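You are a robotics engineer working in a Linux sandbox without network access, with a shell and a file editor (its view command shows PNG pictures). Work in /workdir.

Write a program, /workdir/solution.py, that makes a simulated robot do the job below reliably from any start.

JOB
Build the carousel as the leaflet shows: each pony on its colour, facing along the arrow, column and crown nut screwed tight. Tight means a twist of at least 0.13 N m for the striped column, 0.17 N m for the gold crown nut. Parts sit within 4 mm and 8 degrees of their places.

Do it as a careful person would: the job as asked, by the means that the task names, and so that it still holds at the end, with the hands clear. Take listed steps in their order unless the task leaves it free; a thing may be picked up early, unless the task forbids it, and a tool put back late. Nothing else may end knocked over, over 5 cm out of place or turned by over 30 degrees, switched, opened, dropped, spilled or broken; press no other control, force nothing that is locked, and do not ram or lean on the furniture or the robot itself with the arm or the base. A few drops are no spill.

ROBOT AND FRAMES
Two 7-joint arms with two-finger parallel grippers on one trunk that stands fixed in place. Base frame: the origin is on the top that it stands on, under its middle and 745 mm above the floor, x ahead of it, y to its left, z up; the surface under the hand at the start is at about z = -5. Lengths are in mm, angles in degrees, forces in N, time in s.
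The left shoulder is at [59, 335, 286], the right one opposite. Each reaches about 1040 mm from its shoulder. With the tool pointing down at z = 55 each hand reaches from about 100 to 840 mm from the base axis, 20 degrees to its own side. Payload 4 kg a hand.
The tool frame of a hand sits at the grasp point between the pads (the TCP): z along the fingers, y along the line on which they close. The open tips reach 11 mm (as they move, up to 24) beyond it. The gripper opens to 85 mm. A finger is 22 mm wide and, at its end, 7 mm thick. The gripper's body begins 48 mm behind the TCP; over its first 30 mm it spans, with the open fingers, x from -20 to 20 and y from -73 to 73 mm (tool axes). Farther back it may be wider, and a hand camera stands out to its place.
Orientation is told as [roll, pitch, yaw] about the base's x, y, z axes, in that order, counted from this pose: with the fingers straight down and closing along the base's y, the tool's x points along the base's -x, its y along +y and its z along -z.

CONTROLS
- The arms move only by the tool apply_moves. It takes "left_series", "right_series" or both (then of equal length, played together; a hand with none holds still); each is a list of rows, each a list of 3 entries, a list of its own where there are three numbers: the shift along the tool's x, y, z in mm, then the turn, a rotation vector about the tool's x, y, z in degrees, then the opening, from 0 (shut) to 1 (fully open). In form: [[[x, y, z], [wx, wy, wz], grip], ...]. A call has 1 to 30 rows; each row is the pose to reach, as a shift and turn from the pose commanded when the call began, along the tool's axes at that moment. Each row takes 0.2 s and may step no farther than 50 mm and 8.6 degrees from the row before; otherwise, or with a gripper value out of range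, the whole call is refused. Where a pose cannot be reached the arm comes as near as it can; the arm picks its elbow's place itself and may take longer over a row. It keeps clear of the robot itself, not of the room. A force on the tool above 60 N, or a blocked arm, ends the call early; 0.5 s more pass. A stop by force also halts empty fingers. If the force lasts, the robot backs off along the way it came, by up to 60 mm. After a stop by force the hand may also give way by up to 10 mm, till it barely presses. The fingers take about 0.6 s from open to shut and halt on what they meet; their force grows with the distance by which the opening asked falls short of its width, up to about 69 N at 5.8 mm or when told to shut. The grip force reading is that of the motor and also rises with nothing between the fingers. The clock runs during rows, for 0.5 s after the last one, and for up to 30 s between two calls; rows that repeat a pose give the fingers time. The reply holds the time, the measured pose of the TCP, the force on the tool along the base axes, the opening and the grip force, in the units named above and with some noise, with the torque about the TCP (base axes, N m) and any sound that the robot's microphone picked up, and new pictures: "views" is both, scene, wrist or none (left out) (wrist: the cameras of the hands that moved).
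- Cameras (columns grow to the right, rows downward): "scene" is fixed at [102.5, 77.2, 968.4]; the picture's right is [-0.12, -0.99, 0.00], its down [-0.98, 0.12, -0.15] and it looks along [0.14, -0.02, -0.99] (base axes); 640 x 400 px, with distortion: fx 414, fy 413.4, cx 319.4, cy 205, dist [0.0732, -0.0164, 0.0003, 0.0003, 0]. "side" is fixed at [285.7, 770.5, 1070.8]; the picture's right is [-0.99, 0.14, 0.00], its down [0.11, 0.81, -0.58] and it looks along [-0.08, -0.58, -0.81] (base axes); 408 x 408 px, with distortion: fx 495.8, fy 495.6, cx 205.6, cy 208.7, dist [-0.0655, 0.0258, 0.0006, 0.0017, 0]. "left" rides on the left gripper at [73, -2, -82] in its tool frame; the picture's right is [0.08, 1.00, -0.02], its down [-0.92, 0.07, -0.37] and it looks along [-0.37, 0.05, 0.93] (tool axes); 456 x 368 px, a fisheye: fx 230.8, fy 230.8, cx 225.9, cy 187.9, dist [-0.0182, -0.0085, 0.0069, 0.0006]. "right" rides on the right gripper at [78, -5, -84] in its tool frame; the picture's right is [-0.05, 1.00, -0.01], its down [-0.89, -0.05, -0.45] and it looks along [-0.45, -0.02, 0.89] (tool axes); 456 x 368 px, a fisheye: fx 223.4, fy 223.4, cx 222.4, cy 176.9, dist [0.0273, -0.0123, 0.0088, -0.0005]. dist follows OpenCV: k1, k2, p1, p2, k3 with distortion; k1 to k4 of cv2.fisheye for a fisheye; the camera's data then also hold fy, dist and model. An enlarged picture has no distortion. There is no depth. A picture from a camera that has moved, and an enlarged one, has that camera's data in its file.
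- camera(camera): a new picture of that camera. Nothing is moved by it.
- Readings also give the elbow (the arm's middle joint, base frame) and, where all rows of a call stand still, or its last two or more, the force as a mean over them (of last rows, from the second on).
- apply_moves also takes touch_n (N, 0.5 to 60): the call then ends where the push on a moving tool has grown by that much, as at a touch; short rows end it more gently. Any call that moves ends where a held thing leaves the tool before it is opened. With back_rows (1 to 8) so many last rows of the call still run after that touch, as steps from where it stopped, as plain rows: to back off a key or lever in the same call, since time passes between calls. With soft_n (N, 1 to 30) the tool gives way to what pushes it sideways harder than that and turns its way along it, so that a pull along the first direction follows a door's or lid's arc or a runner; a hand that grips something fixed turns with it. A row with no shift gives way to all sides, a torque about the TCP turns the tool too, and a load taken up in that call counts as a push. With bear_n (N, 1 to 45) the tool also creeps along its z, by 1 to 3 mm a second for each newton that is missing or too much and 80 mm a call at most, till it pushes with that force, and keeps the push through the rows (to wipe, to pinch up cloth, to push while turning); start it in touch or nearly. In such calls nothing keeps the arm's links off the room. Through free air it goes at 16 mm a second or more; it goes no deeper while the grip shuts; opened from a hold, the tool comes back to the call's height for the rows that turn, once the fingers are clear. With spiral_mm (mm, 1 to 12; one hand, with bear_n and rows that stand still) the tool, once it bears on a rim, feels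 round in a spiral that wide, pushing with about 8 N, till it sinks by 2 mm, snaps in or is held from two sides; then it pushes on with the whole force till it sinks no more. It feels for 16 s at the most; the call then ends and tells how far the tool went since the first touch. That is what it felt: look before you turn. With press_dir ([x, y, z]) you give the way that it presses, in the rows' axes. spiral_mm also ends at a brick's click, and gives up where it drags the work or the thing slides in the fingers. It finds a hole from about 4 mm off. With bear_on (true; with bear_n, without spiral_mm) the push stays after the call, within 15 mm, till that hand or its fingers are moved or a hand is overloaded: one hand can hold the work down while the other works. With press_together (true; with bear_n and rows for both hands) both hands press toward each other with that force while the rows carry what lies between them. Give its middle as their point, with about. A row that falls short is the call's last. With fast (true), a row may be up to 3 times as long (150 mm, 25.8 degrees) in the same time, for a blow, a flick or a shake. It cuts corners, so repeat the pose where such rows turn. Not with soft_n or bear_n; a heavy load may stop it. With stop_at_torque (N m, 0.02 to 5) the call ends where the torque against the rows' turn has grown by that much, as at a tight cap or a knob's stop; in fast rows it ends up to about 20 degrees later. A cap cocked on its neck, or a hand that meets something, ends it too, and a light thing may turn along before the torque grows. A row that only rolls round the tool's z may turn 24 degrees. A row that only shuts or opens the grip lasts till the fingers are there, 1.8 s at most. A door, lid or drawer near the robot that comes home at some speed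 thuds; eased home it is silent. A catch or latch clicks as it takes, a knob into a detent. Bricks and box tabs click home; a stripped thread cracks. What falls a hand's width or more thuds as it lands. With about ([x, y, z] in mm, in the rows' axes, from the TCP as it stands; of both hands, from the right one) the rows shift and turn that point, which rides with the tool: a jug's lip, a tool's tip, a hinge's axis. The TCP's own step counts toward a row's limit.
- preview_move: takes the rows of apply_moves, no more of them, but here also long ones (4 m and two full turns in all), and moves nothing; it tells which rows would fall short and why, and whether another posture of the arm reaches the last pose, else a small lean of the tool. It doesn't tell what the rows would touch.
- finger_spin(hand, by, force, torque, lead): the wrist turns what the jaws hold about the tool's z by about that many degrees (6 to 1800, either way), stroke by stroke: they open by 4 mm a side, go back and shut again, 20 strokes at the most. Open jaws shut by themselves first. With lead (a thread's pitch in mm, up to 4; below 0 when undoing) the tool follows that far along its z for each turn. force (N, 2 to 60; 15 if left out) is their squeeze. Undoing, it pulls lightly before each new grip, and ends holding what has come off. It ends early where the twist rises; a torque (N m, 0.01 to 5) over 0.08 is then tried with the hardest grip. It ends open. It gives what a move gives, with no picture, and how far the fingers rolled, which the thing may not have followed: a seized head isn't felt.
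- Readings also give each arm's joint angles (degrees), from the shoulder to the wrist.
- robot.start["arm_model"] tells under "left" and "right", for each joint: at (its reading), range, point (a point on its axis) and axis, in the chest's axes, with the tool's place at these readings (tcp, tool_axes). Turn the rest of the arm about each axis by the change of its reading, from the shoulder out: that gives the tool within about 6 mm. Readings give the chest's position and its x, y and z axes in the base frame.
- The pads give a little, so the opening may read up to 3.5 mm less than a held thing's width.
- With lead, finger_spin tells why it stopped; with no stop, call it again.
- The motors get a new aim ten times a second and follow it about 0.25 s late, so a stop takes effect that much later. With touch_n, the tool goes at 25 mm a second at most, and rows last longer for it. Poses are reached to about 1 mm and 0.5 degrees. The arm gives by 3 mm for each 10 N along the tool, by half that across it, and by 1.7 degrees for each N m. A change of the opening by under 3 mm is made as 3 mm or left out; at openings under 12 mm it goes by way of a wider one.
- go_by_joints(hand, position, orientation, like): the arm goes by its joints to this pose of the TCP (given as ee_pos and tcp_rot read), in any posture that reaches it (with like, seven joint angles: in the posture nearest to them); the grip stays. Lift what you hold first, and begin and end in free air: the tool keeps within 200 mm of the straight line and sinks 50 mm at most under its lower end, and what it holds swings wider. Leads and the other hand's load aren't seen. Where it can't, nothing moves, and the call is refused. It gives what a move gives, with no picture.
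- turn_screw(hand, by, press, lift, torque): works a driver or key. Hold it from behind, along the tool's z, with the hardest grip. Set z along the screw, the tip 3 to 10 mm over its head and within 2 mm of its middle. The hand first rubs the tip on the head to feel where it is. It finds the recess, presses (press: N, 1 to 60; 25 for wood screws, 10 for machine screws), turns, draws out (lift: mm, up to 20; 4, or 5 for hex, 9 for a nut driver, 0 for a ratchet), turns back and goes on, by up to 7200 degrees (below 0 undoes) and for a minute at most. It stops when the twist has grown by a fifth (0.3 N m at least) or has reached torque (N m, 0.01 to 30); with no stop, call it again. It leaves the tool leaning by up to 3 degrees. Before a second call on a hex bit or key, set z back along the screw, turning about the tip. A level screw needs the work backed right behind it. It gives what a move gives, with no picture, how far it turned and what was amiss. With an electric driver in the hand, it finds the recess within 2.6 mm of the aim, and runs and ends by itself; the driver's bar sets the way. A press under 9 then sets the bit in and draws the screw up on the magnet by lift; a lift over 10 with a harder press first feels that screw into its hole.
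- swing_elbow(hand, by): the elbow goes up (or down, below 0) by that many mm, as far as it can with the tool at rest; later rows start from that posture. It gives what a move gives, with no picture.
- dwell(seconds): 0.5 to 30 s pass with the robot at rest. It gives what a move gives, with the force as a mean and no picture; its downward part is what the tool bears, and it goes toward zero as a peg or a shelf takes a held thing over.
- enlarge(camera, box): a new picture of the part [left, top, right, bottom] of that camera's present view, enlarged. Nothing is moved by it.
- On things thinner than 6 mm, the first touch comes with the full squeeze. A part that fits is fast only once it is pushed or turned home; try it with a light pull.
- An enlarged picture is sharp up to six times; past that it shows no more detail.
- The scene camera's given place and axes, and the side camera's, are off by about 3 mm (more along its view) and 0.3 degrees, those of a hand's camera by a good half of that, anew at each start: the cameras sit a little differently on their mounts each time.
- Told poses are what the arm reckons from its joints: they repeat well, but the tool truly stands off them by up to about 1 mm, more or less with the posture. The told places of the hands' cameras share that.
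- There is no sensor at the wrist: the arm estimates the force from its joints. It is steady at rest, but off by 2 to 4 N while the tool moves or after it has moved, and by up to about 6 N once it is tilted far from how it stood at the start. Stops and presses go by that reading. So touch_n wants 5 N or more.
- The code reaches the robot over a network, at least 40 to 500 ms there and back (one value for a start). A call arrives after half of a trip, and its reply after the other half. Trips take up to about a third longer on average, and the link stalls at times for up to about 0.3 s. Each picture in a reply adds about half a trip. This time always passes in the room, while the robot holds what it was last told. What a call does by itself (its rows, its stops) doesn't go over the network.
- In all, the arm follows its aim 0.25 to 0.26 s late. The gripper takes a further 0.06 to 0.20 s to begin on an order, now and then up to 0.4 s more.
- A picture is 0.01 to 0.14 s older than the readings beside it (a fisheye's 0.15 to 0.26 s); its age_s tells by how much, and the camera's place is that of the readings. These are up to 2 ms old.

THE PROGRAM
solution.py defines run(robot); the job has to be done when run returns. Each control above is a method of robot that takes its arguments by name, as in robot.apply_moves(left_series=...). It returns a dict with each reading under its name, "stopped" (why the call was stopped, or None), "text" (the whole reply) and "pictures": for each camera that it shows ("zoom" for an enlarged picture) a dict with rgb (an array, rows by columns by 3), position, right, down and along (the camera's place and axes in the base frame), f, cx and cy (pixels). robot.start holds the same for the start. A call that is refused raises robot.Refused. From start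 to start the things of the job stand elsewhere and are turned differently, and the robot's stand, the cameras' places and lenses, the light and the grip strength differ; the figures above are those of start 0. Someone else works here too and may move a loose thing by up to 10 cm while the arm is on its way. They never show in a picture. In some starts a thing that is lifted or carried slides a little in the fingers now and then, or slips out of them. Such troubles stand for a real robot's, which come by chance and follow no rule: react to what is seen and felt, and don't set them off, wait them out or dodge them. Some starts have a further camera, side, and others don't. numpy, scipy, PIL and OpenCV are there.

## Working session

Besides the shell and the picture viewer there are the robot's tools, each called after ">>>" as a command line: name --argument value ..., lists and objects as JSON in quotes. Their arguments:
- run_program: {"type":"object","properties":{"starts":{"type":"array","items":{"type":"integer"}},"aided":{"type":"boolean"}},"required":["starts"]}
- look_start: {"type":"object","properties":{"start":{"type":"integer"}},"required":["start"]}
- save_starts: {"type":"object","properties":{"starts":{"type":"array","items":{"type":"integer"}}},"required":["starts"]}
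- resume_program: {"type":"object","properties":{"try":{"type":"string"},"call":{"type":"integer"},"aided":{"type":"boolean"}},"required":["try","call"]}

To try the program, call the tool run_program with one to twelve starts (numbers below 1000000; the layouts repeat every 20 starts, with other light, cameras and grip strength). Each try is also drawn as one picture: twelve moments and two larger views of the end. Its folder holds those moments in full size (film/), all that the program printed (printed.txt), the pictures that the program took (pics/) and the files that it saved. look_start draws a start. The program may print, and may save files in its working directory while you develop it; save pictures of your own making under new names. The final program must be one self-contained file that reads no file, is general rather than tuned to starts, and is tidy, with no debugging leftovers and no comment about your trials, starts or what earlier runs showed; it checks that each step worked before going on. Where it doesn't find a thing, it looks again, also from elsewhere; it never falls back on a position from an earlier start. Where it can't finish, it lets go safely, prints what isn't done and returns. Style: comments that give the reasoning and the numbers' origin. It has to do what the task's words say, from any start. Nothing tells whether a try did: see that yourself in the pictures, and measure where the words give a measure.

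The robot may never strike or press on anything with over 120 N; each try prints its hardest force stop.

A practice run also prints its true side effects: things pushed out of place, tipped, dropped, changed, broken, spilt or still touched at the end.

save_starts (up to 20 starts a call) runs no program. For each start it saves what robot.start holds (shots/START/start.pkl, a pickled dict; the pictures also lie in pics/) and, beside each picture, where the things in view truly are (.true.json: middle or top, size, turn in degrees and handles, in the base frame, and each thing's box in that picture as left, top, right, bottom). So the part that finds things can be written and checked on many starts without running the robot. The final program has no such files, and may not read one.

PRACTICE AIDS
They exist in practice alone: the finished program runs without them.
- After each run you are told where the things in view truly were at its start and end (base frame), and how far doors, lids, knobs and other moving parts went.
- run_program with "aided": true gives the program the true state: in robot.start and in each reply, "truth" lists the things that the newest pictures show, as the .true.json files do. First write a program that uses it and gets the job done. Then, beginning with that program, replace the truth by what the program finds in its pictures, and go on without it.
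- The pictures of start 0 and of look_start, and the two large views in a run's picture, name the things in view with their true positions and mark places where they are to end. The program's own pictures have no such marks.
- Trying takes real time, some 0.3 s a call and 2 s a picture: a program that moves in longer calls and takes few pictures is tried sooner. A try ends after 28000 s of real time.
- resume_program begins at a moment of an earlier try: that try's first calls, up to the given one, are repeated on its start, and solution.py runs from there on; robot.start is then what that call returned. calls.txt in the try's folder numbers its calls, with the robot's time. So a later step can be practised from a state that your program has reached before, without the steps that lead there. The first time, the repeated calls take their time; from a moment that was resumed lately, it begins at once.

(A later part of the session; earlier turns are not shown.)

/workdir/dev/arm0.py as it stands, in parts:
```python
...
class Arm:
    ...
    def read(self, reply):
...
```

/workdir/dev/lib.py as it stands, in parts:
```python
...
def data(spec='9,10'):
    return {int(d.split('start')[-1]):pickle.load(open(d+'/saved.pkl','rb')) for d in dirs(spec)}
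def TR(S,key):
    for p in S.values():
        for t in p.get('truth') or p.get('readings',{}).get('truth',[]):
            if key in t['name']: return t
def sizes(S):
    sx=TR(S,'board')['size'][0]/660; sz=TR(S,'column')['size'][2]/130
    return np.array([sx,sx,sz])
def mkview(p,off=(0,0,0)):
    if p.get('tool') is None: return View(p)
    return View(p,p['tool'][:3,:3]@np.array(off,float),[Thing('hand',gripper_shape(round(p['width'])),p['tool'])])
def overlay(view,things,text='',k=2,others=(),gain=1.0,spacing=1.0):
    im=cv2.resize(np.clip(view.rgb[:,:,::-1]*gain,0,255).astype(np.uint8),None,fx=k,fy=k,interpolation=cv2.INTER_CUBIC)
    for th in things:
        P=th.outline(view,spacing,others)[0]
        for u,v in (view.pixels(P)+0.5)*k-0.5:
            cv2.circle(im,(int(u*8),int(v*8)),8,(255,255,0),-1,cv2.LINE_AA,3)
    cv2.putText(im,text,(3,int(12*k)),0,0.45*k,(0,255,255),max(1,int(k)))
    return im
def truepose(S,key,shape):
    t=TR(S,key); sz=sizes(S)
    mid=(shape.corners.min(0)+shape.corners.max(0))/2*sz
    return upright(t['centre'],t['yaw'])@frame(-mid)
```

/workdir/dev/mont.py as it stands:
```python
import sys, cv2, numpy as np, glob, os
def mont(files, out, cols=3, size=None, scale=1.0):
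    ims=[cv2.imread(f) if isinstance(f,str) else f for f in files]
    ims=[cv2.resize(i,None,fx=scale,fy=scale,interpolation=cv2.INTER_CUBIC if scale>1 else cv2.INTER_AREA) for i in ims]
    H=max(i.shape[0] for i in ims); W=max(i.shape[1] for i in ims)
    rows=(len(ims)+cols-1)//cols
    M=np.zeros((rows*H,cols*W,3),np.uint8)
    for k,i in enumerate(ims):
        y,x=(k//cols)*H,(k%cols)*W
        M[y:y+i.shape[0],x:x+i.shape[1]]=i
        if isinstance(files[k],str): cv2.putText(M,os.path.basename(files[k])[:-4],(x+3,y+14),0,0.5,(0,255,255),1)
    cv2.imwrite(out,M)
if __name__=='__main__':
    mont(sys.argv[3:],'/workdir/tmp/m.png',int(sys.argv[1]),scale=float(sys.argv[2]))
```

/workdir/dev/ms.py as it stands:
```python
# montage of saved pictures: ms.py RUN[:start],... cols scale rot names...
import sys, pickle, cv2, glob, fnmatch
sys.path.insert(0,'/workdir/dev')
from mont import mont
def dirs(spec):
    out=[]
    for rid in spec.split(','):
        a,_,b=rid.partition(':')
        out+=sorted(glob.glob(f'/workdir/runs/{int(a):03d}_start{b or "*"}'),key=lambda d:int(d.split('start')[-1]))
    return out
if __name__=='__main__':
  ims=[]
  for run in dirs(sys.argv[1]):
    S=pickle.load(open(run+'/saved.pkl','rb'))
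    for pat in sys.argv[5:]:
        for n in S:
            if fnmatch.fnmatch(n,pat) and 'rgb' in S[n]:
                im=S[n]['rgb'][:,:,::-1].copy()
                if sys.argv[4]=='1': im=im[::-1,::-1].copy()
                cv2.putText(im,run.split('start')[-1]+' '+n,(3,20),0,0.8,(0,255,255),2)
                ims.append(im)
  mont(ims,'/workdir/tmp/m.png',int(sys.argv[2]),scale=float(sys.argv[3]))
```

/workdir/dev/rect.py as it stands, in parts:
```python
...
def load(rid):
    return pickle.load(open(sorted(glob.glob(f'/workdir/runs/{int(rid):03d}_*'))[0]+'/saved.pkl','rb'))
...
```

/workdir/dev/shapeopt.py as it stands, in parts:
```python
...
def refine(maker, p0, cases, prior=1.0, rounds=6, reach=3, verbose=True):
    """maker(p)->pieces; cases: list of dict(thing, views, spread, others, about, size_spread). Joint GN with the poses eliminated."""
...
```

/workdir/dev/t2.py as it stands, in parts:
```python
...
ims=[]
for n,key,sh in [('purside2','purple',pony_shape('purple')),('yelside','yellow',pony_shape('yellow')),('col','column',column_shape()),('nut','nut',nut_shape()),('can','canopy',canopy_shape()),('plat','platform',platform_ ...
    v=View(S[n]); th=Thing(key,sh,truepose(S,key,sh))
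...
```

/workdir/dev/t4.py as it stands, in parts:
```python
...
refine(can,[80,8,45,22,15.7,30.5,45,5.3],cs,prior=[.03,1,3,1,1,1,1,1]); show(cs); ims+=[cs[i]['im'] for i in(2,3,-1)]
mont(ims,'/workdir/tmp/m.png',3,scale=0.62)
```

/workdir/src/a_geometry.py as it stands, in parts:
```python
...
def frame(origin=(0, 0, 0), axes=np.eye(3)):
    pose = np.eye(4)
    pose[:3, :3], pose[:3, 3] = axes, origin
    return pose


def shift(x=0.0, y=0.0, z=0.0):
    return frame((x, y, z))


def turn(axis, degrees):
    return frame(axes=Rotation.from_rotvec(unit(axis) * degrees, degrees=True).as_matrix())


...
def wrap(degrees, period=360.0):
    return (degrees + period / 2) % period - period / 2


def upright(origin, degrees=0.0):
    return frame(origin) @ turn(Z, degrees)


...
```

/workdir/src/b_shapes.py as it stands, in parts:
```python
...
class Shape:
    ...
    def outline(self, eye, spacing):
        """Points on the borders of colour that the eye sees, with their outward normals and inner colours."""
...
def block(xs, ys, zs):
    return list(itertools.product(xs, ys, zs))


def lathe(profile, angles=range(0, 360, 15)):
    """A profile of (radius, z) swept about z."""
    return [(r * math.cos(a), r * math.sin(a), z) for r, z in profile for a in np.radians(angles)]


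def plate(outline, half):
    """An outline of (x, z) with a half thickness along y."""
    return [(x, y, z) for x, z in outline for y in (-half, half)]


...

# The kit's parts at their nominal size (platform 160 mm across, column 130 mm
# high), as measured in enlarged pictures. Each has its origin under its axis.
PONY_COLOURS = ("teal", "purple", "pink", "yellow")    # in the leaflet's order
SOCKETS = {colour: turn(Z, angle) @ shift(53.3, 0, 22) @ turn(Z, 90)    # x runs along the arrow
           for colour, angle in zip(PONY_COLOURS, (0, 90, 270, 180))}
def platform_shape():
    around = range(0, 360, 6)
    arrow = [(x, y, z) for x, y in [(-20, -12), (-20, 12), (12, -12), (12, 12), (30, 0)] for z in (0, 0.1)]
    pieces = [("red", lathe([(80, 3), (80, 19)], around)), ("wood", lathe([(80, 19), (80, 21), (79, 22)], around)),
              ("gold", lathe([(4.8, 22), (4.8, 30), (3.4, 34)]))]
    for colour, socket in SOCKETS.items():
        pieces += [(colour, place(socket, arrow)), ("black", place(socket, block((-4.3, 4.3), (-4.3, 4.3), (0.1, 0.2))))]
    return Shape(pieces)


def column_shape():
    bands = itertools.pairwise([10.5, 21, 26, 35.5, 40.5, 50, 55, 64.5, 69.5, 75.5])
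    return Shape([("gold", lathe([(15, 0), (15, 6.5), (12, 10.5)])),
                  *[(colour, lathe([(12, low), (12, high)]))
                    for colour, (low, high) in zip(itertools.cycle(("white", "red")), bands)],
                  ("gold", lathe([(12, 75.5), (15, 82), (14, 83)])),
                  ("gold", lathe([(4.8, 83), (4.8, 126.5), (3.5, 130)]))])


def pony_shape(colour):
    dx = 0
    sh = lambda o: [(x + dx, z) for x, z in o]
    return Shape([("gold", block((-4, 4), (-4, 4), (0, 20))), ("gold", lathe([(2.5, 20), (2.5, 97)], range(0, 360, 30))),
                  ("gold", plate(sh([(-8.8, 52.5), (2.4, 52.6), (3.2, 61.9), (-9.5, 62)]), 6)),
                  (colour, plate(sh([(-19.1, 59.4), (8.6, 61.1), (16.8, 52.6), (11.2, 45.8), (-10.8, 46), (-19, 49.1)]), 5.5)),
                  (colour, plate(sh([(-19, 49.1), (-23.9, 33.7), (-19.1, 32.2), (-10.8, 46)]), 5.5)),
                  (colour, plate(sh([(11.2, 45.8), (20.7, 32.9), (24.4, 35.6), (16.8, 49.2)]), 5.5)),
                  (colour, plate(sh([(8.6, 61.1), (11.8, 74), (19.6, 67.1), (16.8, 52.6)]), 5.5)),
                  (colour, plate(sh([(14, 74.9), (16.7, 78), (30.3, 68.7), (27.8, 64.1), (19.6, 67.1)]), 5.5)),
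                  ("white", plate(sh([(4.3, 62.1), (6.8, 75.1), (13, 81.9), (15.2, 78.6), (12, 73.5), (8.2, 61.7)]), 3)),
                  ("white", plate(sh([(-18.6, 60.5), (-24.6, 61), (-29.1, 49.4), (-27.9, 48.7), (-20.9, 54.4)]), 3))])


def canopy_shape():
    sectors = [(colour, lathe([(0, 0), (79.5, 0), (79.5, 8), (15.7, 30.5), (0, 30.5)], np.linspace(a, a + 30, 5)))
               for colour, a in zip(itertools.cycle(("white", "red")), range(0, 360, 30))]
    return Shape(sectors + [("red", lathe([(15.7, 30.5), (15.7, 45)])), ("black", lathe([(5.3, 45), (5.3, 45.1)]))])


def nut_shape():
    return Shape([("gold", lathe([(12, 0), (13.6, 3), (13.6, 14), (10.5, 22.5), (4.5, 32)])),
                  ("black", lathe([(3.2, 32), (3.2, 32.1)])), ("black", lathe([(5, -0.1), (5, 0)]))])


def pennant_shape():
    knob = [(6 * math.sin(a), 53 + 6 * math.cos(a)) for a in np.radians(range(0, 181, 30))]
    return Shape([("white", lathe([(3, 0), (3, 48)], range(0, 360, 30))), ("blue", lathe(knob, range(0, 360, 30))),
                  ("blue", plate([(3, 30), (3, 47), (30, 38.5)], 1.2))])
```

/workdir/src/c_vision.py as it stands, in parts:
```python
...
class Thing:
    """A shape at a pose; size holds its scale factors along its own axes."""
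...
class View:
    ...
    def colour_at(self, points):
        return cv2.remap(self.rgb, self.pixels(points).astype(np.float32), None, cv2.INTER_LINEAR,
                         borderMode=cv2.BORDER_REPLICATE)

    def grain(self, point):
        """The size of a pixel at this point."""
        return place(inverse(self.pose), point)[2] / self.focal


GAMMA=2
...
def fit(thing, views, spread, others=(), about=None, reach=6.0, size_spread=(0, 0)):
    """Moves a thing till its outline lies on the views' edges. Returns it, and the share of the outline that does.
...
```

```bash
cd /workdir && python3 - <<'EOF'
import re
s=open('src/c_vision.py').read()
s=s.replace("GAMMA=2\n","").replace("**GAMMA","")
open('src/c_vision.py','w').write(s)
s=open('src/b_shapes.py').read()
s=s.replace("shift(53.3, 0, 22)","shift(x=53)")
s=s.replace('''[("red", lathe([(80, 3), (80, 19)], around)), ("wood", lathe([(80, 19), (80, 21), (79, 22)], around)),
              ("gold", lathe([(4.8, 22), (4.8, 30), (3.4, 34)]))]''','''[("red", lathe([(80.1, -19.5), (80.1, -2.5)], around)),
              ("wood", lathe([(80, -2.5), (80, -0.6), (79.4, 0)], around)),
              ("gold", lathe([(5, 0), (5, 6.7), (3.4, 11.3)]))]''').replace("4.3","4.2") 
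s=s.replace("(4.2, 62.1)","(4.3, 62.1)")
s=s.replace("[10.5, 21, 26, 35.5, 40.5, 50, 55, 64.5, 69.5, 75.5]","[13, 21.2, 26.2, 35.4, 40.4, 49.5, 54.5, 63.7, 68.7, 74.2]")
s=s.replace("[(15, 0), (15, 6.5), (12, 10.5)]","[(15, 0), (15, 8), (12, 13)]").replace("[(12, 75.5), (15, 82), (14, 83)]","[(12, 74.2), (15, 81.5), (14, 82.7)]")
s=s.replace("[(4.8, 83), (4.8, 126.5), (3.5, 130)]","[(4.7, 82.7), (4.7, 126.5), (3.4, 130)]")
s=s.replace("[(0, 0), (79.5, 0), (79.5, 8), (15.7, 30.5), (0, 30.5)]","[(0, 0), (79.5, 0), (79.5, 10.2), (15.8, 29), (0, 29)]").replace("[(15.7, 30.5), (15.7, 45)]","[(15.8, 29), (15.8, 44.8)]").replace("[(5.3, 45), (5.3, 45.1)]","[(5.3, 44.8), (5.3, 44.9)]")
s=s.replace('''# The kit's parts''','''def pads_shape():
    """The fully open pads in detail, with their rounded tips."""
    tip = [(side * (6.2 + 4.7 * math.cos(a)), 6.2 + 4.7 * math.sin(a))
           for side in (-1, 1) for a in np.radians([0, 30, 60, 90])]
    pad = np.array(plate(tip + [(-10.9, -26.5), (10.9, -26.5)], 3.3))
    return Shape([("black", pad + side * 45.5 * Y) for side in (-1, 1)])


# The kit's parts''')
open('src/b_shapes.py','w').write(s)
EOF
sed -i '1i import os; os.environ["OMP_NUM_THREADS"]=os.environ["OPENBLAS_NUM_THREADS"]="1"' dev/lib.py
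cat > dev/t5.py <<'EOF'
from shapeopt import *
D=data(); S4=data('4')[0]
def case(S,n,key,sh,spread,pose=None,**k):
    return dict(thing=Thing(key,sh,truepose(S,key,sh) if pose is None else pose,sizes(S)),views=[mkview(S[n])],spread=spread,n=n,**k)
def show(cases):
    for c in cases: c['im']=overlay(c['views'][0],[c['fit']],'%s %.2f'%(c['n'],c['match']),others=c.get('others',()))
    d=np.array([(c['fit'].pose-c['thing'].pose)[:3,3] for c in cases]); print('offset',d.mean(0),d.std(0), np.array([c['match'] for c in cases]))
ims=[]; POSES={}
O=[[(-8.8, 52.5), (2.4, 52.6), (3.2, 61.9), (-9.5, 62)],[(-19.1, 59.4),(-16,61), (8.6, 61.1), (16.8, 52.6), (11.2, 45.8), (-10.8, 46), (-19, 49.1)],[(-19, 49.1), (-23.9, 33.7), (-19.1, 32.2), (-10.8, 46)],
[(11.2, 45.8), (20.7, 32.9), (24.4, 35.6), (16.8, 49.2)],[(8.6, 61.1), (11.8, 74), (19.6, 67.1), (16.8, 52.6)],[(11.8, 74), (16.7, 78), (30.3, 68.7), (27.8, 64.1), (19.6, 67.1)],
[(4.3, 62.1), (6.8, 75.1), (13, 81.9), (15.2, 78.6), (8.2, 61.7)],[(-18.6, 60.5), (-24.6, 61), (-29.1, 49.4), (-27.9, 48.7), (-20.9, 54.4)]]
O[1].append((16.8,49.2))
V=sorted({v for o in O for v in o}); I=[[V.index(v) for v in o] for o in O]
def pony(p):
    hp,zp,r,hs,hb,hm=p[:6]; W=p[6:].reshape(-1,2)
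    return [("gold",block((-hp,hp),(-hp,hp),(0,zp))),("gold",lathe([(r,zp),(r,96),(r-0.8,97)],range(0,360,30)))]+[(c,plate(W[i],h)) for c,h,i in zip(['gold']+['teal']*5+['white']*2,[hs]+[hb]*5+[hm]*2,I)]
sh=pony_shape('teal'); stand=Shape([('wood',block((-17,17),(-17,17),(0,13.5)))])
cs=[case(S,n,k,sh,[2,2,2,4,4,4],reach=8,st=st) for st,S in D.items() for n,k in (('l_yel','yellow'),('l_teal','teal'))]+[case(S4,n,k,sh,[2,2,2,4,4,4],reach=8,st=-1) for n,k in(('purside2','purple'),('yelside','yellow'))]*3
for c in cs: c['others']=[Thing('s',stand,c['thing'].pose)]
p=refine(pony,np.r_[4,20,2.5,6,5.5,3,np.ravel(V)],cs,prior=0.7,reach=2); show(cs); ims+=[cs[i]['im'] for i in(2,3,-2,-1)]
for i in I: print([tuple(map(float,v)) for v in p[6:].reshape(-1,2)[i].round(1)])
for c in cs: POSES[c['st'],c['n']]=c['fit'].pose
def multistart(S,n,key,sh,rolls):
    v=mkview(S[n]); t=TR(S,key); sz=sizes(S); mid=(sh.corners.min(0)+sh.corners.max(0))/2*sz
    return max((fit(Thing(key,sh,upright(t['centre'],a)@turn(X,t['tilt'])@turn(Z,r)@frame(-mid),sz),[v],[2,2,2,5,5,15],reach=8) for a in range(0,360,20) for r in rolls),key=lambda x:x[1])[0].pose
def nut(p):
    r0,z1,R,z2,r3,z3,r4,h,hb=p
    return [("gold",lathe([(r0,0),(R,z1),(R,z2),(r3,z3),(r4,32)])),("black",lathe([(h,32),(h,32.1)])),("black",lathe([(hb,-.1),(hb,0)]))]
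sh=nut_shape()
cs=[case(S,'r_nut','nut',sh,[2,2,2,3,3,3],multistart(S,'r_nut','nut',sh,[0]),st=st) for st,S in D.items()]+[case(S4,'nut','nut',sh,[2,2,2,.2,.2,0],st=-1)]
refine(nut,[12,3,13.6,14,10.5,22.5,4.5,3.2,5],cs,reach=2); show(cs); ims+=[cs[i]['im'] for i in(1,2,3,4,5,6,7,-1)]
for c in cs: POSES[c['st'],c['n']]=c['fit'].pose
def pen(p):
    r,rk,f0,f1,fx,fz,h,r0=p
    knob=[(rk*math.sin(a),59-rk+rk*math.cos(a)) for a in np.radians(range(0,181,30))]
    return [("white",lathe([(r0,0),(r,1),(r,48)],range(0,360,30))),("blue",lathe(knob,range(0,360,30))),("blue",plate([(2.5,f0),(2.5,f1),(fx,fz)],h))]
sh=pennant_shape()
cs=[case(S,'l_pen','pennant',sh,[2,2,2,5,5,3],multistart(S,'l_pen','pennant',sh,[0,180]),st=st) for st,S in D.items()]
refine(pen,[3,6,30,47,30,38.5,1.2,2.3],cs,reach=2); show(cs); ims+=[cs[i]['im'] for i in(0,2,3,5)]
for c in cs: POSES[c['st'],c['n']]=c['fit'].pose
pickle.dump(POSES,open('/workdir/tmp/poses.pkl','wb'))
mont(ims,'/workdir/tmp/m.png',4,scale=0.48)
EOF
cd dev && time python3 t5.py
```

```text
0.693 
0.804 
0.831 
0.832 
0.836 
0.837 [  3.98  20.22   2.44   6.02   5.34   2.68 -29.03  49.38 -27.65  48.3  -24.79  60.45 -23.68  33.72 -21.21  53.44 -19.16  32.21 -18.7   59.1  -18.92  48.43 -18.55  59.89 -16.21  61.65 -11.08  45.57
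  -9.67  61.82  -8.33  52.68   2.37  52.63   3.54  61.85   4.34  61.84   7.86  75.25   8.1   61.25   9.01  61.58  11.39  45.6   12.17  74.01  13.47  81.56  15.89  78.83  17.74  77.94  16.71  49.16
  16.62  52.87  19.65  67.16  20.84  32.93  24.59  35.21  27.67  63.98  30.34  68.78]
sd [0.05 0.26 0.02 0.07 0.04 0.05 0.11 0.29 0.31 0.28 0.15 0.23 0.08 0.24 0.26 0.36 0.18 0.25 0.11 0.34 0.14 0.5  0.09 0.2  0.32 0.17 0.16 0.17 0.08 0.18 0.11 0.23 0.11 0.23 0.09 0.22 0.08 0.21 0.18
 0.35 0.16 0.26 0.22 0.31 0.19 0.17 0.24 0.54 0.17 0.21 0.08 0.22 0.22 0.18 0.24 0.46 0.16 0.53 0.13 0.21 0.18 0.24 0.08 0.23 0.21 0.21 0.08 0.17]
offset [0.51 2.89 0.19] [1.8  1.93 0.97] [0.81 0.84 0.79 0.86 0.83 0.88 0.78 0.84 0.8  0.87 0.79 0.88 0.81 0.85 0.82 0.82 0.76 0.89 0.86 0.86 0.86 0.86 0.86 0.86]
[(-8.3, 52.7), (2.4, 52.6), (3.5, 61.8), (-9.7, 61.8)]
[(-18.7, 59.1), (-16.2, 61.7), (9.0, 61.6), (16.6, 52.9), (11.4, 45.6), (-11.1, 45.6), (-18.9, 48.4), (16.7, 49.2)]
[(-18.9, 48.4), (-23.7, 33.7), (-19.2, 32.2), (-11.1, 45.6)]
[(11.4, 45.6), (20.8, 32.9), (24.6, 35.2), (16.7, 49.2)]
[(9.0, 61.6), (12.2, 74.0), (19.6, 67.2), (16.6, 52.9)]
[(12.2, 74.0), (17.7, 77.9), (30.3, 68.8), (27.7, 64.0), (19.6, 67.2)]
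[(4.3, 61.8), (7.9, 75.3), (13.5, 81.6), (15.9, 78.8), (8.1, 61.3)]
[(-18.5, 59.9), (-24.8, 60.5), (-29.0, 49.4), (-27.7, 48.3), (-21.2, 53.4)]
0.796 [12.34  2.96 13.73 14.28 10.42 22.6   4.6   3.21  5.08]
0.839 [12.51  2.75 13.77 14.67 10.34 22.68  4.58  3.24  5.08]
0.854 [12.54  2.74 13.77 14.83 10.27 22.78  4.58  3.26  5.11]
0.853 [12.53  2.69 13.78 14.85 10.19 22.9   4.57  3.28  5.12]
0.85 [12.55  2.64 13.77 14.89 10.09 23.08  4.55  3.26  5.14]
0.85 [12.57  2.62 13.77 14.89 10.04 23.16  4.53  3.27  5.2 ]
sd [0.18 0.43 0.06 0.32 0.38 0.7  0.14 0.17 0.2 ]
offset [-0.17  0.02 -0.27] [0.25 0.33 1.03] [0.84 0.94 0.88 0.87 0.81 0.92 0.84 0.81 0.85 0.74]
0.829 [ 2.98  5.95 29.63 47.08 29.88 38.77  1.09  2.47]
0.844 [ 2.98  5.94 29.59 47.08 29.9  38.78  1.07  2.57]
0.851 [ 2.98  5.95 29.57 47.09 29.87 38.78  1.07  2.6 ]
0.852 [ 2.97  5.94 29.56 47.12 29.9  38.78  1.05  2.59]
0.851 [ 2.98  5.94 29.54 47.15 29.86 38.78  1.05  2.56]
0.851 [ 2.98  5.93 29.53 47.15 29.8  38.77  1.09  2.62]
sd [0.03 0.05 0.14 0.15 0.31 0.19 0.22 0.36]
offset [ 0.07 -0.09  1.07] [0.19 0.18 0.86] [0.89 0.82 0.76 0.84 0.85 0.88 0.88 0.84 0.91]
real	0m13.857s
user	0m13.242s
sys	0m0.280s
```

View /workdir/tmp/m.png

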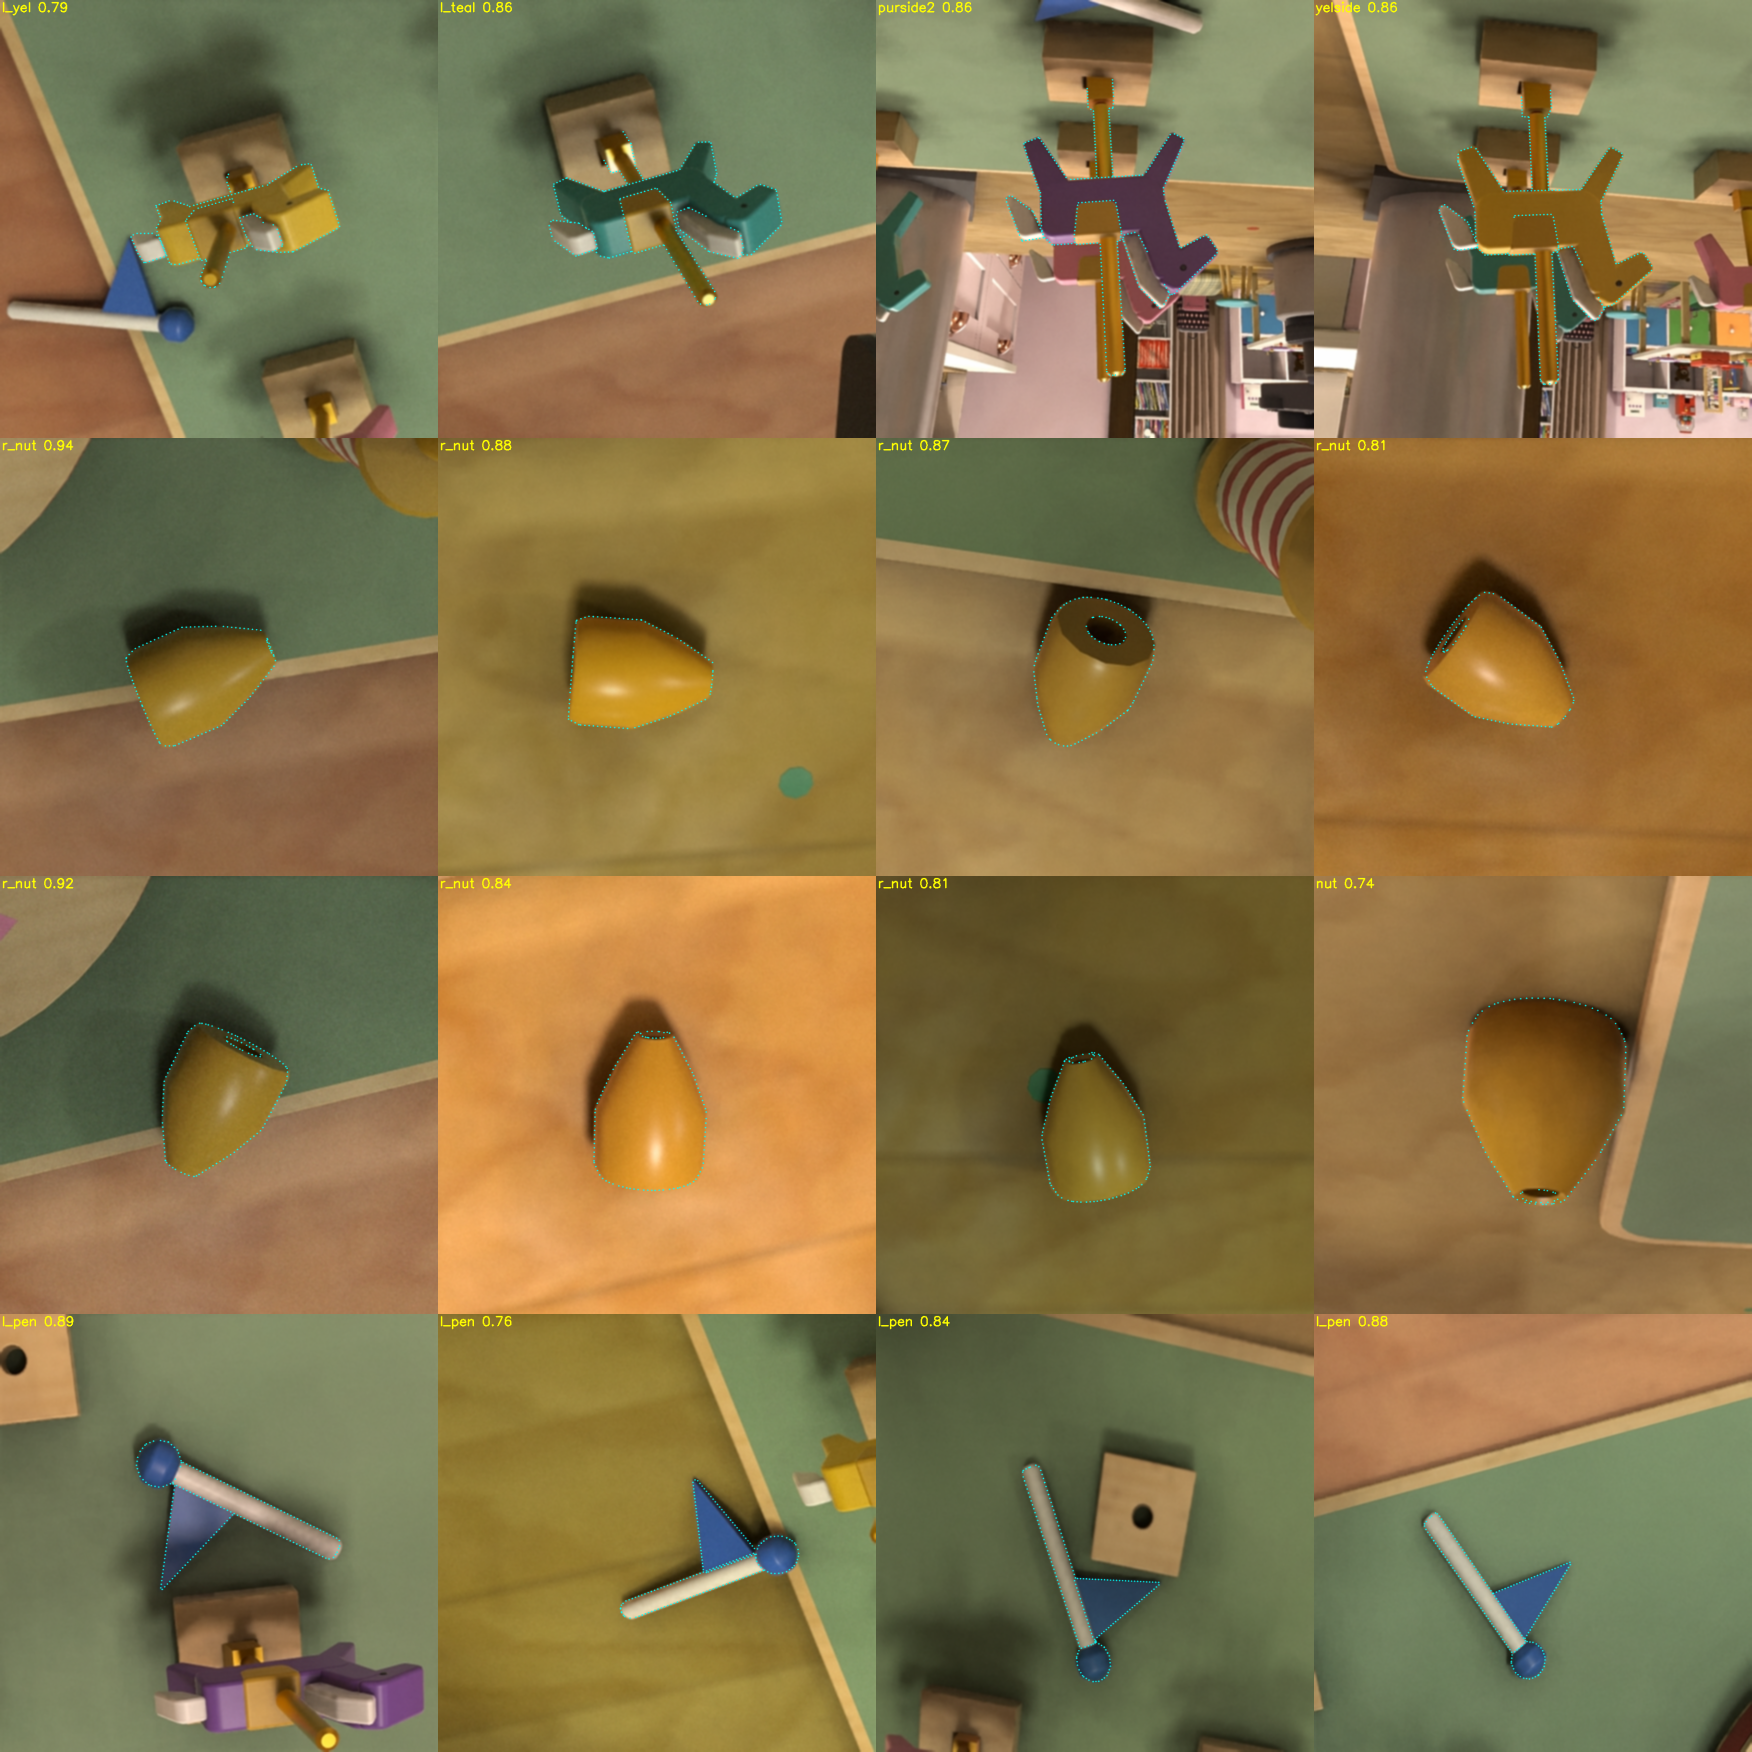

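```bash
cd /workdir && python3 - <<'EOF'
s=open('src/b_shapes.py').read()
a=s.index("def pony_shape"); b=s.index("def canopy_shape")
s=s[:a]+'''def pony_shape(colour):
    coat = [[(-18.7, 59.1), (-16.2, 61.6), (9, 61.6), (16.6, 52.9), (16.7, 49.2), (11.4, 45.6), (-11.1, 45.6),
             (-18.9, 48.4)],
            [(-18.9, 48.4), (-23.7, 33.7), (-19.2, 32.2), (-11.1, 45.6)],
            [(11.4, 45.6), (20.8, 32.9), (24.6, 35.2), (16.7, 49.2)],
            [(9, 61.6), (12.2, 74), (19.6, 67.2), (16.6, 52.9)],
            [(12.2, 74), (17.7, 77.9), (30.3, 68.8), (27.7, 64), (19.6, 67.2)]]
    hair = [[(4.3, 61.8), (7.9, 75.3), (13.5, 81.6), (15.9, 78.8), (8.1, 61.3)],
            [(-18.5, 59.9), (-24.8, 60.5), (-29, 49.4), (-27.7, 48.3), (-21.2, 53.4)]]
    return Shape([("gold", block((-4, 4), (-4, 4), (0, 20.2))),
                  ("gold", lathe([(2.5, 20.2), (2.5, 96), (1.7, 97)], range(0, 360, 30))),
                  ("gold", plate([(-8.3, 52.6), (2.4, 52.6), (3.5, 61.9), (-9.7, 61.9)], 6)),
                  *[(colour, plate(outline, 5.4)) for outline in coat],
                  *[("white", plate(outline, 2.7)) for outline in hair]])


'''+s[b:]
s=s.replace("[(12, 0), (13.6, 3), (13.6, 14), (10.5, 22.5), (4.5, 32)]","[(12.6, 0), (13.7, 2.6), (13.7, 14.9), (10, 23.2), (4.5, 32)]").replace("[(5, -0.1), (5, 0)]","[(5.2, -0.1), (5.2, 0)]")
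s=s.replace("[(3, 0), (3, 48)]","[(2.6, 0), (3, 1), (3, 48)]").replace("plate([(3, 30), (3, 47), (30, 38.5)], 1.2)","plate([(2.5, 29.5), (2.5, 47.1), (29.8, 38.8)], 1.1)")
open('src/b_shapes.py','w').write(s)
EOF
cat > dev/t6.py <<'EOF'
from lib import *
D=data(); POSES=pickle.load(open('/workdir/tmp/poses.pkl','rb'))
SH=dict(platform=platform_shape(),column=column_shape(),canopy=canopy_shape(),nut=nut_shape(),pennant=pennant_shape(),**{c:pony_shape(c) for c in PONY_COLOURS})
out=[]
def collect(st,n,th,v):
    P,N,col,_=th.outline(v,1.0)
    if not len(P): return
    rgb=v.colour_at((P-N*2.5*v.grain(P.mean(0)))[None])[0]
    for c in set(col): out.append((st,n,th.name,c,rgb[col==c]))
    if th.name=='platform': out.append((st,n,'board','green',v.colour_at((P+N*15)[None,col=='wood'])[0]))
for st,S in D.items():
    for n,k in [('r_plat1','platform'),('l_plat2','platform'),('s_right','platform'),('r_col1','column'),('r_col2','column'),('r_can1','canopy'),('s_right','canopy'),('r_nut','nut'),('s_right','nut'),('l_pen','pennant'),('s_left','pennant')]+[(n,c) for c in PONY_COLOURS for n in('l_wide','s_left')]:
        if n not in S: continue
        sh=SH[k]; v=mkview(S[n]); pose=POSES.get((st,{'nut':'r_nut','pennant':'l_pen'}.get(k)))
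        th=Thing(k,sh,truepose(S,k+(' carousel' if k in PONY_COLOURS else ''),sh) if pose is None else pose,sizes(S))
        f,m=fit(th,[v],[3,3,3,2,2,2],reach=12)
        if m>0.55: collect(st,n,f,v)
        else: print(st,n,k,round(m,2))
pickle.dump(out,open('/workdir/tmp/colours.pkl','wb'))
EOF
cat > dev/t7.py <<'EOF'
from lib import *
out=pickle.load(open('/workdir/tmp/colours.pkl','rb'))
def hs(rgb):
    h=cv2.cvtColor(rgb[None]/255,cv2.COLOR_RGB2HSV)[0]; return h
im=np.full((900,1440,3),30,np.uint8)
for key in sorted({(o[3],o[2]) for o in out}):
    L=[o for o in out if (o[3],o[2])==key]
    A=np.vstack([hs(o[4]) for o in L]); c=math.degrees(np.angle(np.exp(1j*np.radians(A[:,0])).mean()))
    A[:,0]=wrap(A[:,0]-c)+c
    M=np.array([hs(np.median(o[4],0)[None])[0] for o in L]); M[:,0]=wrap(M[:,0]-c)+c
    print('%-7s %-9s'%key,'H',np.percentile(A[:,0],[5,50,95]).round(0),'med',M[:,0].min().round(),M[:,0].max().round(),'S',np.percentile(A[:,1],[5,50,95]),'med',M[:,1].min().round(2),M[:,1].max().round(2),'V',np.percentile(A[:,2],[5,50,95]))
EOF
cd dev && python3 t6.py && python3 t7.py
```

```text
1 s_left pink 0.41
1 s_left yellow 0.37
4 s_right nut 0.53
5 r_col1 column 0.05
9 s_left pennant 0.02
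9 s_left purple 0.08
9 s_left pink 0.02
9 s_left yellow 0.06
14 s_right nut 0.54
15 r_col1 column 0.2
15 r_col2 column 0.5
15 s_left teal 0.37
19 s_left pennant 0.09
black   canopy    H [-10.   0.   5.] med -10.0 5.0 S [0.78 0.9  0.99] med 0.77 0.99 V [0.1  0.22 0.29]
black   nut       H [27. 35. 40.] med 29.0 69.0 S [0.69 0.83 0.99] med 0.36 0.99 V [0.11 0.25 0.67]
black   platform  H [20. 31. 45.] med 24.0 46.0 S [0.35 0.64 0.86] med 0.4 0.79 V [0.08 0.24 0.48]
blue    pennant   H [-162. -143. -130.] med -153.0 -134.0 S [0.2  0.51 0.64] med 0.37 0.66 V [0.23 0.45 0.6 ]
gold    column    H [31. 38. 48.] med 31.0 42.0 S [0.42 0.65 0.79] med 0.55 0.72 V [0.19 0.48 0.84]
gold    nut       H [29. 39. 47.] med 30.0 46.0 S [0.61 0.74 0.85] med 0.6 0.84 V [0.26 0.6  0.87]
gold    pink      H [28. 36. 46.] med 32.0 45.0 S [0.47 0.68 0.88] med 0.57 0.81 V [0.33 0.49 0.77]
gold    platform  H [32. 38. 45.] med 34.0 46.0 S [0.63 0.72 0.83] med 0.65 0.83 V [0.34 0.62 0.87]
gold    purple    H [30. 38. 47.] med 31.0 50.0 S [0.41 0.65 0.82] med 0.51 0.75 V [0.3  0.5  0.81]
gold    teal      H [31. 40. 52.] med 33.0 53.0 S [0.43 0.66 0.86] med 0.56 0.78 V [0.3  0.46 0.78]
gold    yellow    H [31. 38. 48.] med 34.0 48.0 S [0.45 0.7  0.86] med 0.59 0.77 V [0.3  0.51 0.76]
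green   board     H [ 68.  83. 106.] med 69.0 107.0 S [0.21 0.27 0.33] med 0.21 0.33 V [0.29 0.52 0.64]
pink    pink      H [-20.  -1.  32.] med -18.0 17.0 S [0.28 0.42 0.59] med 0.27 0.5 V [0.36 0.63 0.88]
pink    platform  H [-25.  -9.   2.] med -36.0 2.0 S [0.29 0.35 0.42] med 0.28 0.46 V [0.64 0.93 1.  ]
purple  platform  H [-94. -76. -48.] med -94.0 -59.0 S [0.31 0.4  0.47] med 0.33 0.49 V [0.34 0.54 0.7 ]
purple  purple    H [-96. -56.  39.] med -88.0 5.0 S [0.13 0.31 0.58] med 0.16 0.34 V [0.23 0.41 0.64]
red     canopy    H [-7.  2. 14.] med -9.0 8.0 S [0.44 0.67 0.79] med 0.62 0.79 V [0.28 0.64 0.85]
red     column    H [ 4. 19. 39.] med 2.0 36.0 S [0.32 0.57 0.8 ] med 0.38 0.83 V [0.29 0.4  0.55]
red     platform  H [11. 30. 42.] med 12.0 43.0 S [0.34 0.47 0.67] med 0.38 0.68 V [0.25 0.52 0.93]
teal    platform  H [140. 164. 172.] med 149.0 172.0 S [0.28 0.47 0.56] med 0.39 0.57 V [0.47 0.63 0.74]
teal    teal      H [ 48. 148. 171.] med 112.0 167.0 S [0.25 0.43 0.57] med 0.26 0.51 V [0.24 0.42 0.63]
white   canopy    H [15. 44. 93.] med 16.0 87.0 S [0.04 0.16 0.28] med 0.03 0.25 V [0.35 0.82 1.  ]
white   column    H [22. 36. 49.] med 27.0 46.0 S [0.28 0.37 0.56] med 0.3 0.45 V [0.31 0.44 0.58]
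white   pennant   H [ 23.  41. 110.] med 23.0 108.0 S [0.04 0.18 0.29] med 0.04 0.28 V [0.44 0.7  0.94]
white   pink      H [15. 34. 86.] med 19.0 86.0 S [0.1  0.21 0.41] med 0.07 0.33 V [0.32 0.65 0.91]
white   purple    H [16. 39. 90.] med 21.0 84.0 S [0.07 0.19 0.31] med 0.04 0.29 V [0.31 0.65 0.89]
white   teal      H [25. 46. 93.] med 22.0 101.0 S [0.08 0.2  0.34] med 0.06 0.31 V [0.28 0.62 0.89]
white   yellow    H [24. 41. 84.] med 25.0 83.0 S [0.11 0.22 0.42] med 0.06 0.28 V [0.35 0.65 0.89]
wood    platform  H [29. 37. 49.] med 29.0 50.0 S [0.33 0.41 0.49] med 0.31 0.51 V [0.52 0.84 0.99]
yellow  platform  H [38. 43. 50.] med 37.0 51.0 S [0.63 0.7  0.79] med 0.66 0.83 V [0.54 0.85 1.  ]
yellow  yellow    H [36. 43. 51.] med 39.0 52.0 S [0.49 0.72 0.82] med 0.63 0.8 V [0.36 0.63 0.87]
```

```bash
cd /workdir && cat > dev/t7.py <<'EOF'
from lib import *
out=pickle.load(open('/workdir/tmp/colours.pkl','rb'))
def ch(rgb):
    l=np.log(rgb+10); return np.stack([l[...,0]-l[...,1],l[...,2]-l[...,1]],-1)
for ref in (None,'green','wood'):
  R={(o[0],o[1][0]):np.median(ch(o[4]),0) for o in out if o[3]==ref}
  R0=np.mean(list(R.values()),0) if R else 0
  print(ref,R0)
  for key in sorted({(o[3],o[2] if o[2] not in PONY_COLOURS else 'pony') for o in out}):
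    L=[ch(o[4])-(R[o[0],o[1][0]]-R0 if R else 0) for o in out if (o[3],o[2] if o[2] not in PONY_COLOURS else 'pony')==key and (not R or (o[0],o[1][0]) in R)]
    A=np.vstack(L); M=np.array([np.median(a,0) for a in L])
    print('%-7s %-9s'%key,np.median(A,0),'sd of medians',M.std(0),'10-90',np.percentile(A[:,0],[10,90]),np.percentile(A[:,1],[10,90]))
EOF
cd dev && python3 t7.py
```

```text
None 0
black   canopy    [ 1.3  -0.01] sd of medians [0.18 0.2 ] 10-90 [1.05 1.58] [-0.24  0.25]
black   nut       [ 0.37 -0.89] sd of medians [0.13 0.24] 10-90 [0.26 0.47] [-1.31 -0.64]
black   platform  [ 0.29 -0.45] sd of medians [0.09 0.11] 10-90 [0.14 0.43] [-0.62 -0.26]
blue    pennant   [-0.31  0.33] sd of medians [0.12 0.06] 10-90 [-0.47 -0.09] [0.16 0.42]
gold    column    [ 0.23 -0.66] sd of medians [0.05 0.08] 10-90 [0.13 0.33] [-0.88 -0.39]
gold    nut       [ 0.29 -0.91] sd of medians [0.08 0.15] 10-90 [0.17 0.41] [-1.2  -0.68]
gold    platform  [ 0.29 -0.83] sd of medians [0.06 0.11] 10-90 [0.19 0.39] [-1.   -0.71]
gold    pony      [ 0.25 -0.73] sd of medians [0.06 0.12] 10-90 [0.13 0.36] [-1.07 -0.38]
green   board     [-0.12 -0.29] sd of medians [0.05 0.04] 10-90 [-0.21 -0.05] [-0.36 -0.23]
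pink    platform  [0.4  0.08] sd of medians [0.06 0.06] 10-90 [0.34 0.5 ] [0.01 0.16]
pink    pony      [0.45 0.01] sd of medians [0.07 0.08] 10-90 [0.28 0.54] [-0.24  0.15]
purple  platform  [0.36 0.46] sd of medians [0.07 0.06] 10-90 [0.24 0.43] [0.37 0.55]
purple  pony      [0.25 0.22] sd of medians [0.05 0.1 ] 10-90 [0.11 0.37] [-0.2   0.48]
red     canopy    [ 0.91 -0.06] sd of medians [0.09 0.12] 10-90 [0.53 1.17] [-0.25  0.1 ]
red     column    [ 0.4  -0.25] sd of medians [0.3 0.1] 10-90 [0.15 0.92] [-0.39 -0.15]
red     platform  [ 0.23 -0.32] sd of medians [0.12 0.06] 10-90 [0.13 0.51] [-0.42 -0.23]
teal    platform  [-0.58 -0.12] sd of medians [0.08 0.05] 10-90 [-0.68 -0.46] [-0.23 -0.06]
teal    pony      [-0.46 -0.22] sd of medians [0.07 0.07] 10-90 [-0.65 -0.08] [-0.39 -0.09]
white   canopy    [ 0.04 -0.11] sd of medians [0.06 0.04] 10-90 [-0.05  0.12] [-0.18 -0.04]
white   column    [ 0.16 -0.27] sd of medians [0.05 0.05] 10-90 [0.07 0.26] [-0.37 -0.2 ]
white   pennant   [ 0.06 -0.12] sd of medians [0.06 0.04] 10-90 [-0.04  0.15] [-0.18 -0.06]
white   pony      [ 0.07 -0.14] sd of medians [0.06 0.05] 10-90 [-0.03  0.15] [-0.24 -0.06]
wood    platform  [ 0.16 -0.33] sd of medians [0.05 0.05] 10-90 [0.09 0.24] [-0.4  -0.25]
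yellow  platform  [ 0.2  -0.91] sd of medians [0.06 0.11] 10-90 [0.14 0.29] [-1.15 -0.79]
yellow  pony      [ 0.21 -0.89] sd of medians [0.06 0.13] 10-90 [0.11 0.3 ] [-1.14 -0.67]
green [-0.12 -0.29]
black   canopy    [ 1.33 -0.  ] sd of medians [0.17 0.2 ] 10-90 [1.07 1.59] [-0.25  0.29]
black   nut       [ 0.36 -0.88] sd of medians [0.11 0.25] 10-90 [0.27 0.42] [-1.31 -0.65]
black   platform  [ 0.29 -0.45] sd of medians [0.06 0.1 ] 10-90 [0.19 0.39] [-0.62 -0.27]
blue    pennant   [-0.31  0.33] sd of medians [0.08 0.06] 10-90 [-0.42 -0.12] [0.17 0.42]
gold    column    [ 0.21 -0.65] sd of medians [0.03 0.05] 10-90 [0.13 0.31] [-0.85 -0.38]
gold    nut       [ 0.28 -0.93] sd of medians [0.04 0.14] 10-90 [0.23 0.37] [-1.13 -0.67]
gold    platform  [ 0.29 -0.84] sd of medians [0.03 0.09] 10-90 [0.23 0.35] [-0.98 -0.71]
gold    pony      [ 0.25 -0.74] sd of medians [0.03 0.12] 10-90 [0.17 0.35] [-1.08 -0.4 ]
green   board     [-0.12 -0.29] sd of medians [0. 0.] 10-90 [-0.13 -0.1 ] [-0.31 -0.28]
pink    platform  [0.42 0.08] sd of medians [0.04 0.04] 10-90 [0.33 0.46] [0.03 0.16]
pink    pony      [0.45 0.01] sd of medians [0.04 0.07] 10-90 [0.32 0.52] [-0.24  0.12]
purple  platform  [0.36 0.46] sd of medians [0.03 0.05] 10-90 [0.31 0.4 ] [0.4  0.56]
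purple  pony      [0.25 0.21] sd of medians [0.03 0.09] 10-90 [0.13 0.36] [-0.2   0.47]
red     canopy    [ 0.91 -0.08] sd of medians [0.09 0.11] 10-90 [0.55 1.16] [-0.21  0.13]
red     column    [ 0.36 -0.25] sd of medians [0.3  0.09] 10-90 [0.14 0.91] [-0.37 -0.1 ]
red     platform  [ 0.25 -0.32] sd of medians [0.11 0.04] 10-90 [0.16 0.52] [-0.41 -0.26]
teal    platform  [-0.58 -0.13] sd of medians [0.05 0.03] 10-90 [-0.65 -0.5 ] [-0.18 -0.09]
teal    pony      [-0.47 -0.22] sd of medians [0.05 0.05] 10-90 [-0.65 -0.07] [-0.36 -0.12]
white   canopy    [ 0.05 -0.11] sd of medians [0.01 0.02] 10-90 [0.01 0.08] [-0.15 -0.07]
white   column    [ 0.13 -0.25] sd of medians [0.03 0.02] 10-90 [0.08 0.23] [-0.33 -0.2 ]
white   pennant   [ 0.06 -0.13] sd of medians [0.01 0.03] 10-90 [0.04 0.09] [-0.17 -0.08]
white   pony      [ 0.06 -0.14] sd of medians [0.01 0.03] 10-90 [0.03 0.12] [-0.23 -0.09]
wood    platform  [ 0.17 -0.33] sd of medians [0.01 0.03] 10-90 [0.15 0.2 ] [-0.37 -0.28]
yellow  platform  [ 0.21 -0.92] sd of medians [0.02 0.1 ] 10-90 [0.18 0.25] [-1.09 -0.79]
yellow  pony      [ 0.22 -0.91] sd of medians [0.02 0.12] 10-90 [0.17 0.27] [-1.12 -0.64]
wood [ 0.17 -0.33]
black   canopy    [ 1.33 -0.01] sd of medians [0.16 0.18] 10-90 [1.08 1.59] [-0.23  0.25]
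black   nut       [ 0.36 -0.89] sd of medians [0.11 0.24] 10-90 [0.29 0.42] [-1.27 -0.64]
black   platform  [ 0.29 -0.46] sd of medians [0.05 0.09] 10-90 [0.19 0.39] [-0.61 -0.27]
blue    pennant   [-0.31  0.33] sd of medians [0.08 0.06] 10-90 [-0.42 -0.12] [0.16 0.42]
gold    column    [ 0.2  -0.65] sd of medians [0.03 0.04] 10-90 [0.13 0.31] [-0.86 -0.39]
gold    nut       [ 0.28 -0.92] sd of medians [0.04 0.13] 10-90 [0.23 0.36] [-1.1  -0.68]
gold    platform  [ 0.28 -0.84] sd of medians [0.02 0.08] 10-90 [0.24 0.35] [-0.98 -0.72]
gold    pony      [ 0.25 -0.74] sd of medians [0.03 0.1 ] 10-90 [0.17 0.35] [-1.07 -0.4 ]
green   board     [-0.11 -0.29] sd of medians [0.01 0.03] 10-90 [-0.14 -0.09] [-0.34 -0.26]
pink    platform  [0.42 0.08] sd of medians [0.04 0.03] 10-90 [0.33 0.46] [0.05 0.12]
pink    pony      [0.45 0.01] sd of medians [0.03 0.05] 10-90 [0.32 0.52] [-0.23  0.11]
purple  platform  [0.36 0.46] sd of medians [0.03 0.05] 10-90 [0.32 0.4 ] [0.4  0.55]
purple  pony      [0.26 0.21] sd of medians [0.03 0.09] 10-90 [0.13 0.36] [-0.21  0.47]
red     canopy    [ 0.91 -0.06] sd of medians [0.08 0.09] 10-90 [0.55 1.16] [-0.18  0.09]
red     column    [ 0.36 -0.24] sd of medians [0.3  0.07] 10-90 [0.13 0.92] [-0.35 -0.14]
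red     platform  [ 0.25 -0.32] sd of medians [0.1  0.03] 10-90 [0.17 0.51] [-0.39 -0.29]
teal    platform  [-0.58 -0.13] sd of medians [0.05 0.06] 10-90 [-0.66 -0.49] [-0.21 -0.06]
teal    pony      [-0.47 -0.23] sd of medians [0.06 0.07] 10-90 [-0.65 -0.07] [-0.39 -0.1 ]
white   canopy    [ 0.05 -0.11] sd of medians [0.01 0.02] 10-90 [0.01 0.08] [-0.16 -0.06]
white   column    [ 0.12 -0.25] sd of medians [0.03 0.02] 10-90 [0.07 0.22] [-0.33 -0.2 ]
white   pennant   [ 0.06 -0.13] sd of medians [0.02 0.03] 10-90 [0.03 0.1 ] [-0.18 -0.08]
white   pony      [ 0.06 -0.15] sd of medians [0.02 0.03] 10-90 [0.03 0.12] [-0.23 -0.09]
wood    platform  [ 0.17 -0.33] sd of medians [0. 0.] 10-90 [0.15 0.19] [-0.35 -0.31]
yellow  platform  [ 0.21 -0.92] sd of medians [0.01 0.09] 10-90 [0.19 0.23] [-1.07 -0.8 ]
yellow  pony      [ 0.22 -0.91] sd of medians [0.01 0.11] 10-90 [0.18 0.26] [-1.11 -0.66]
```

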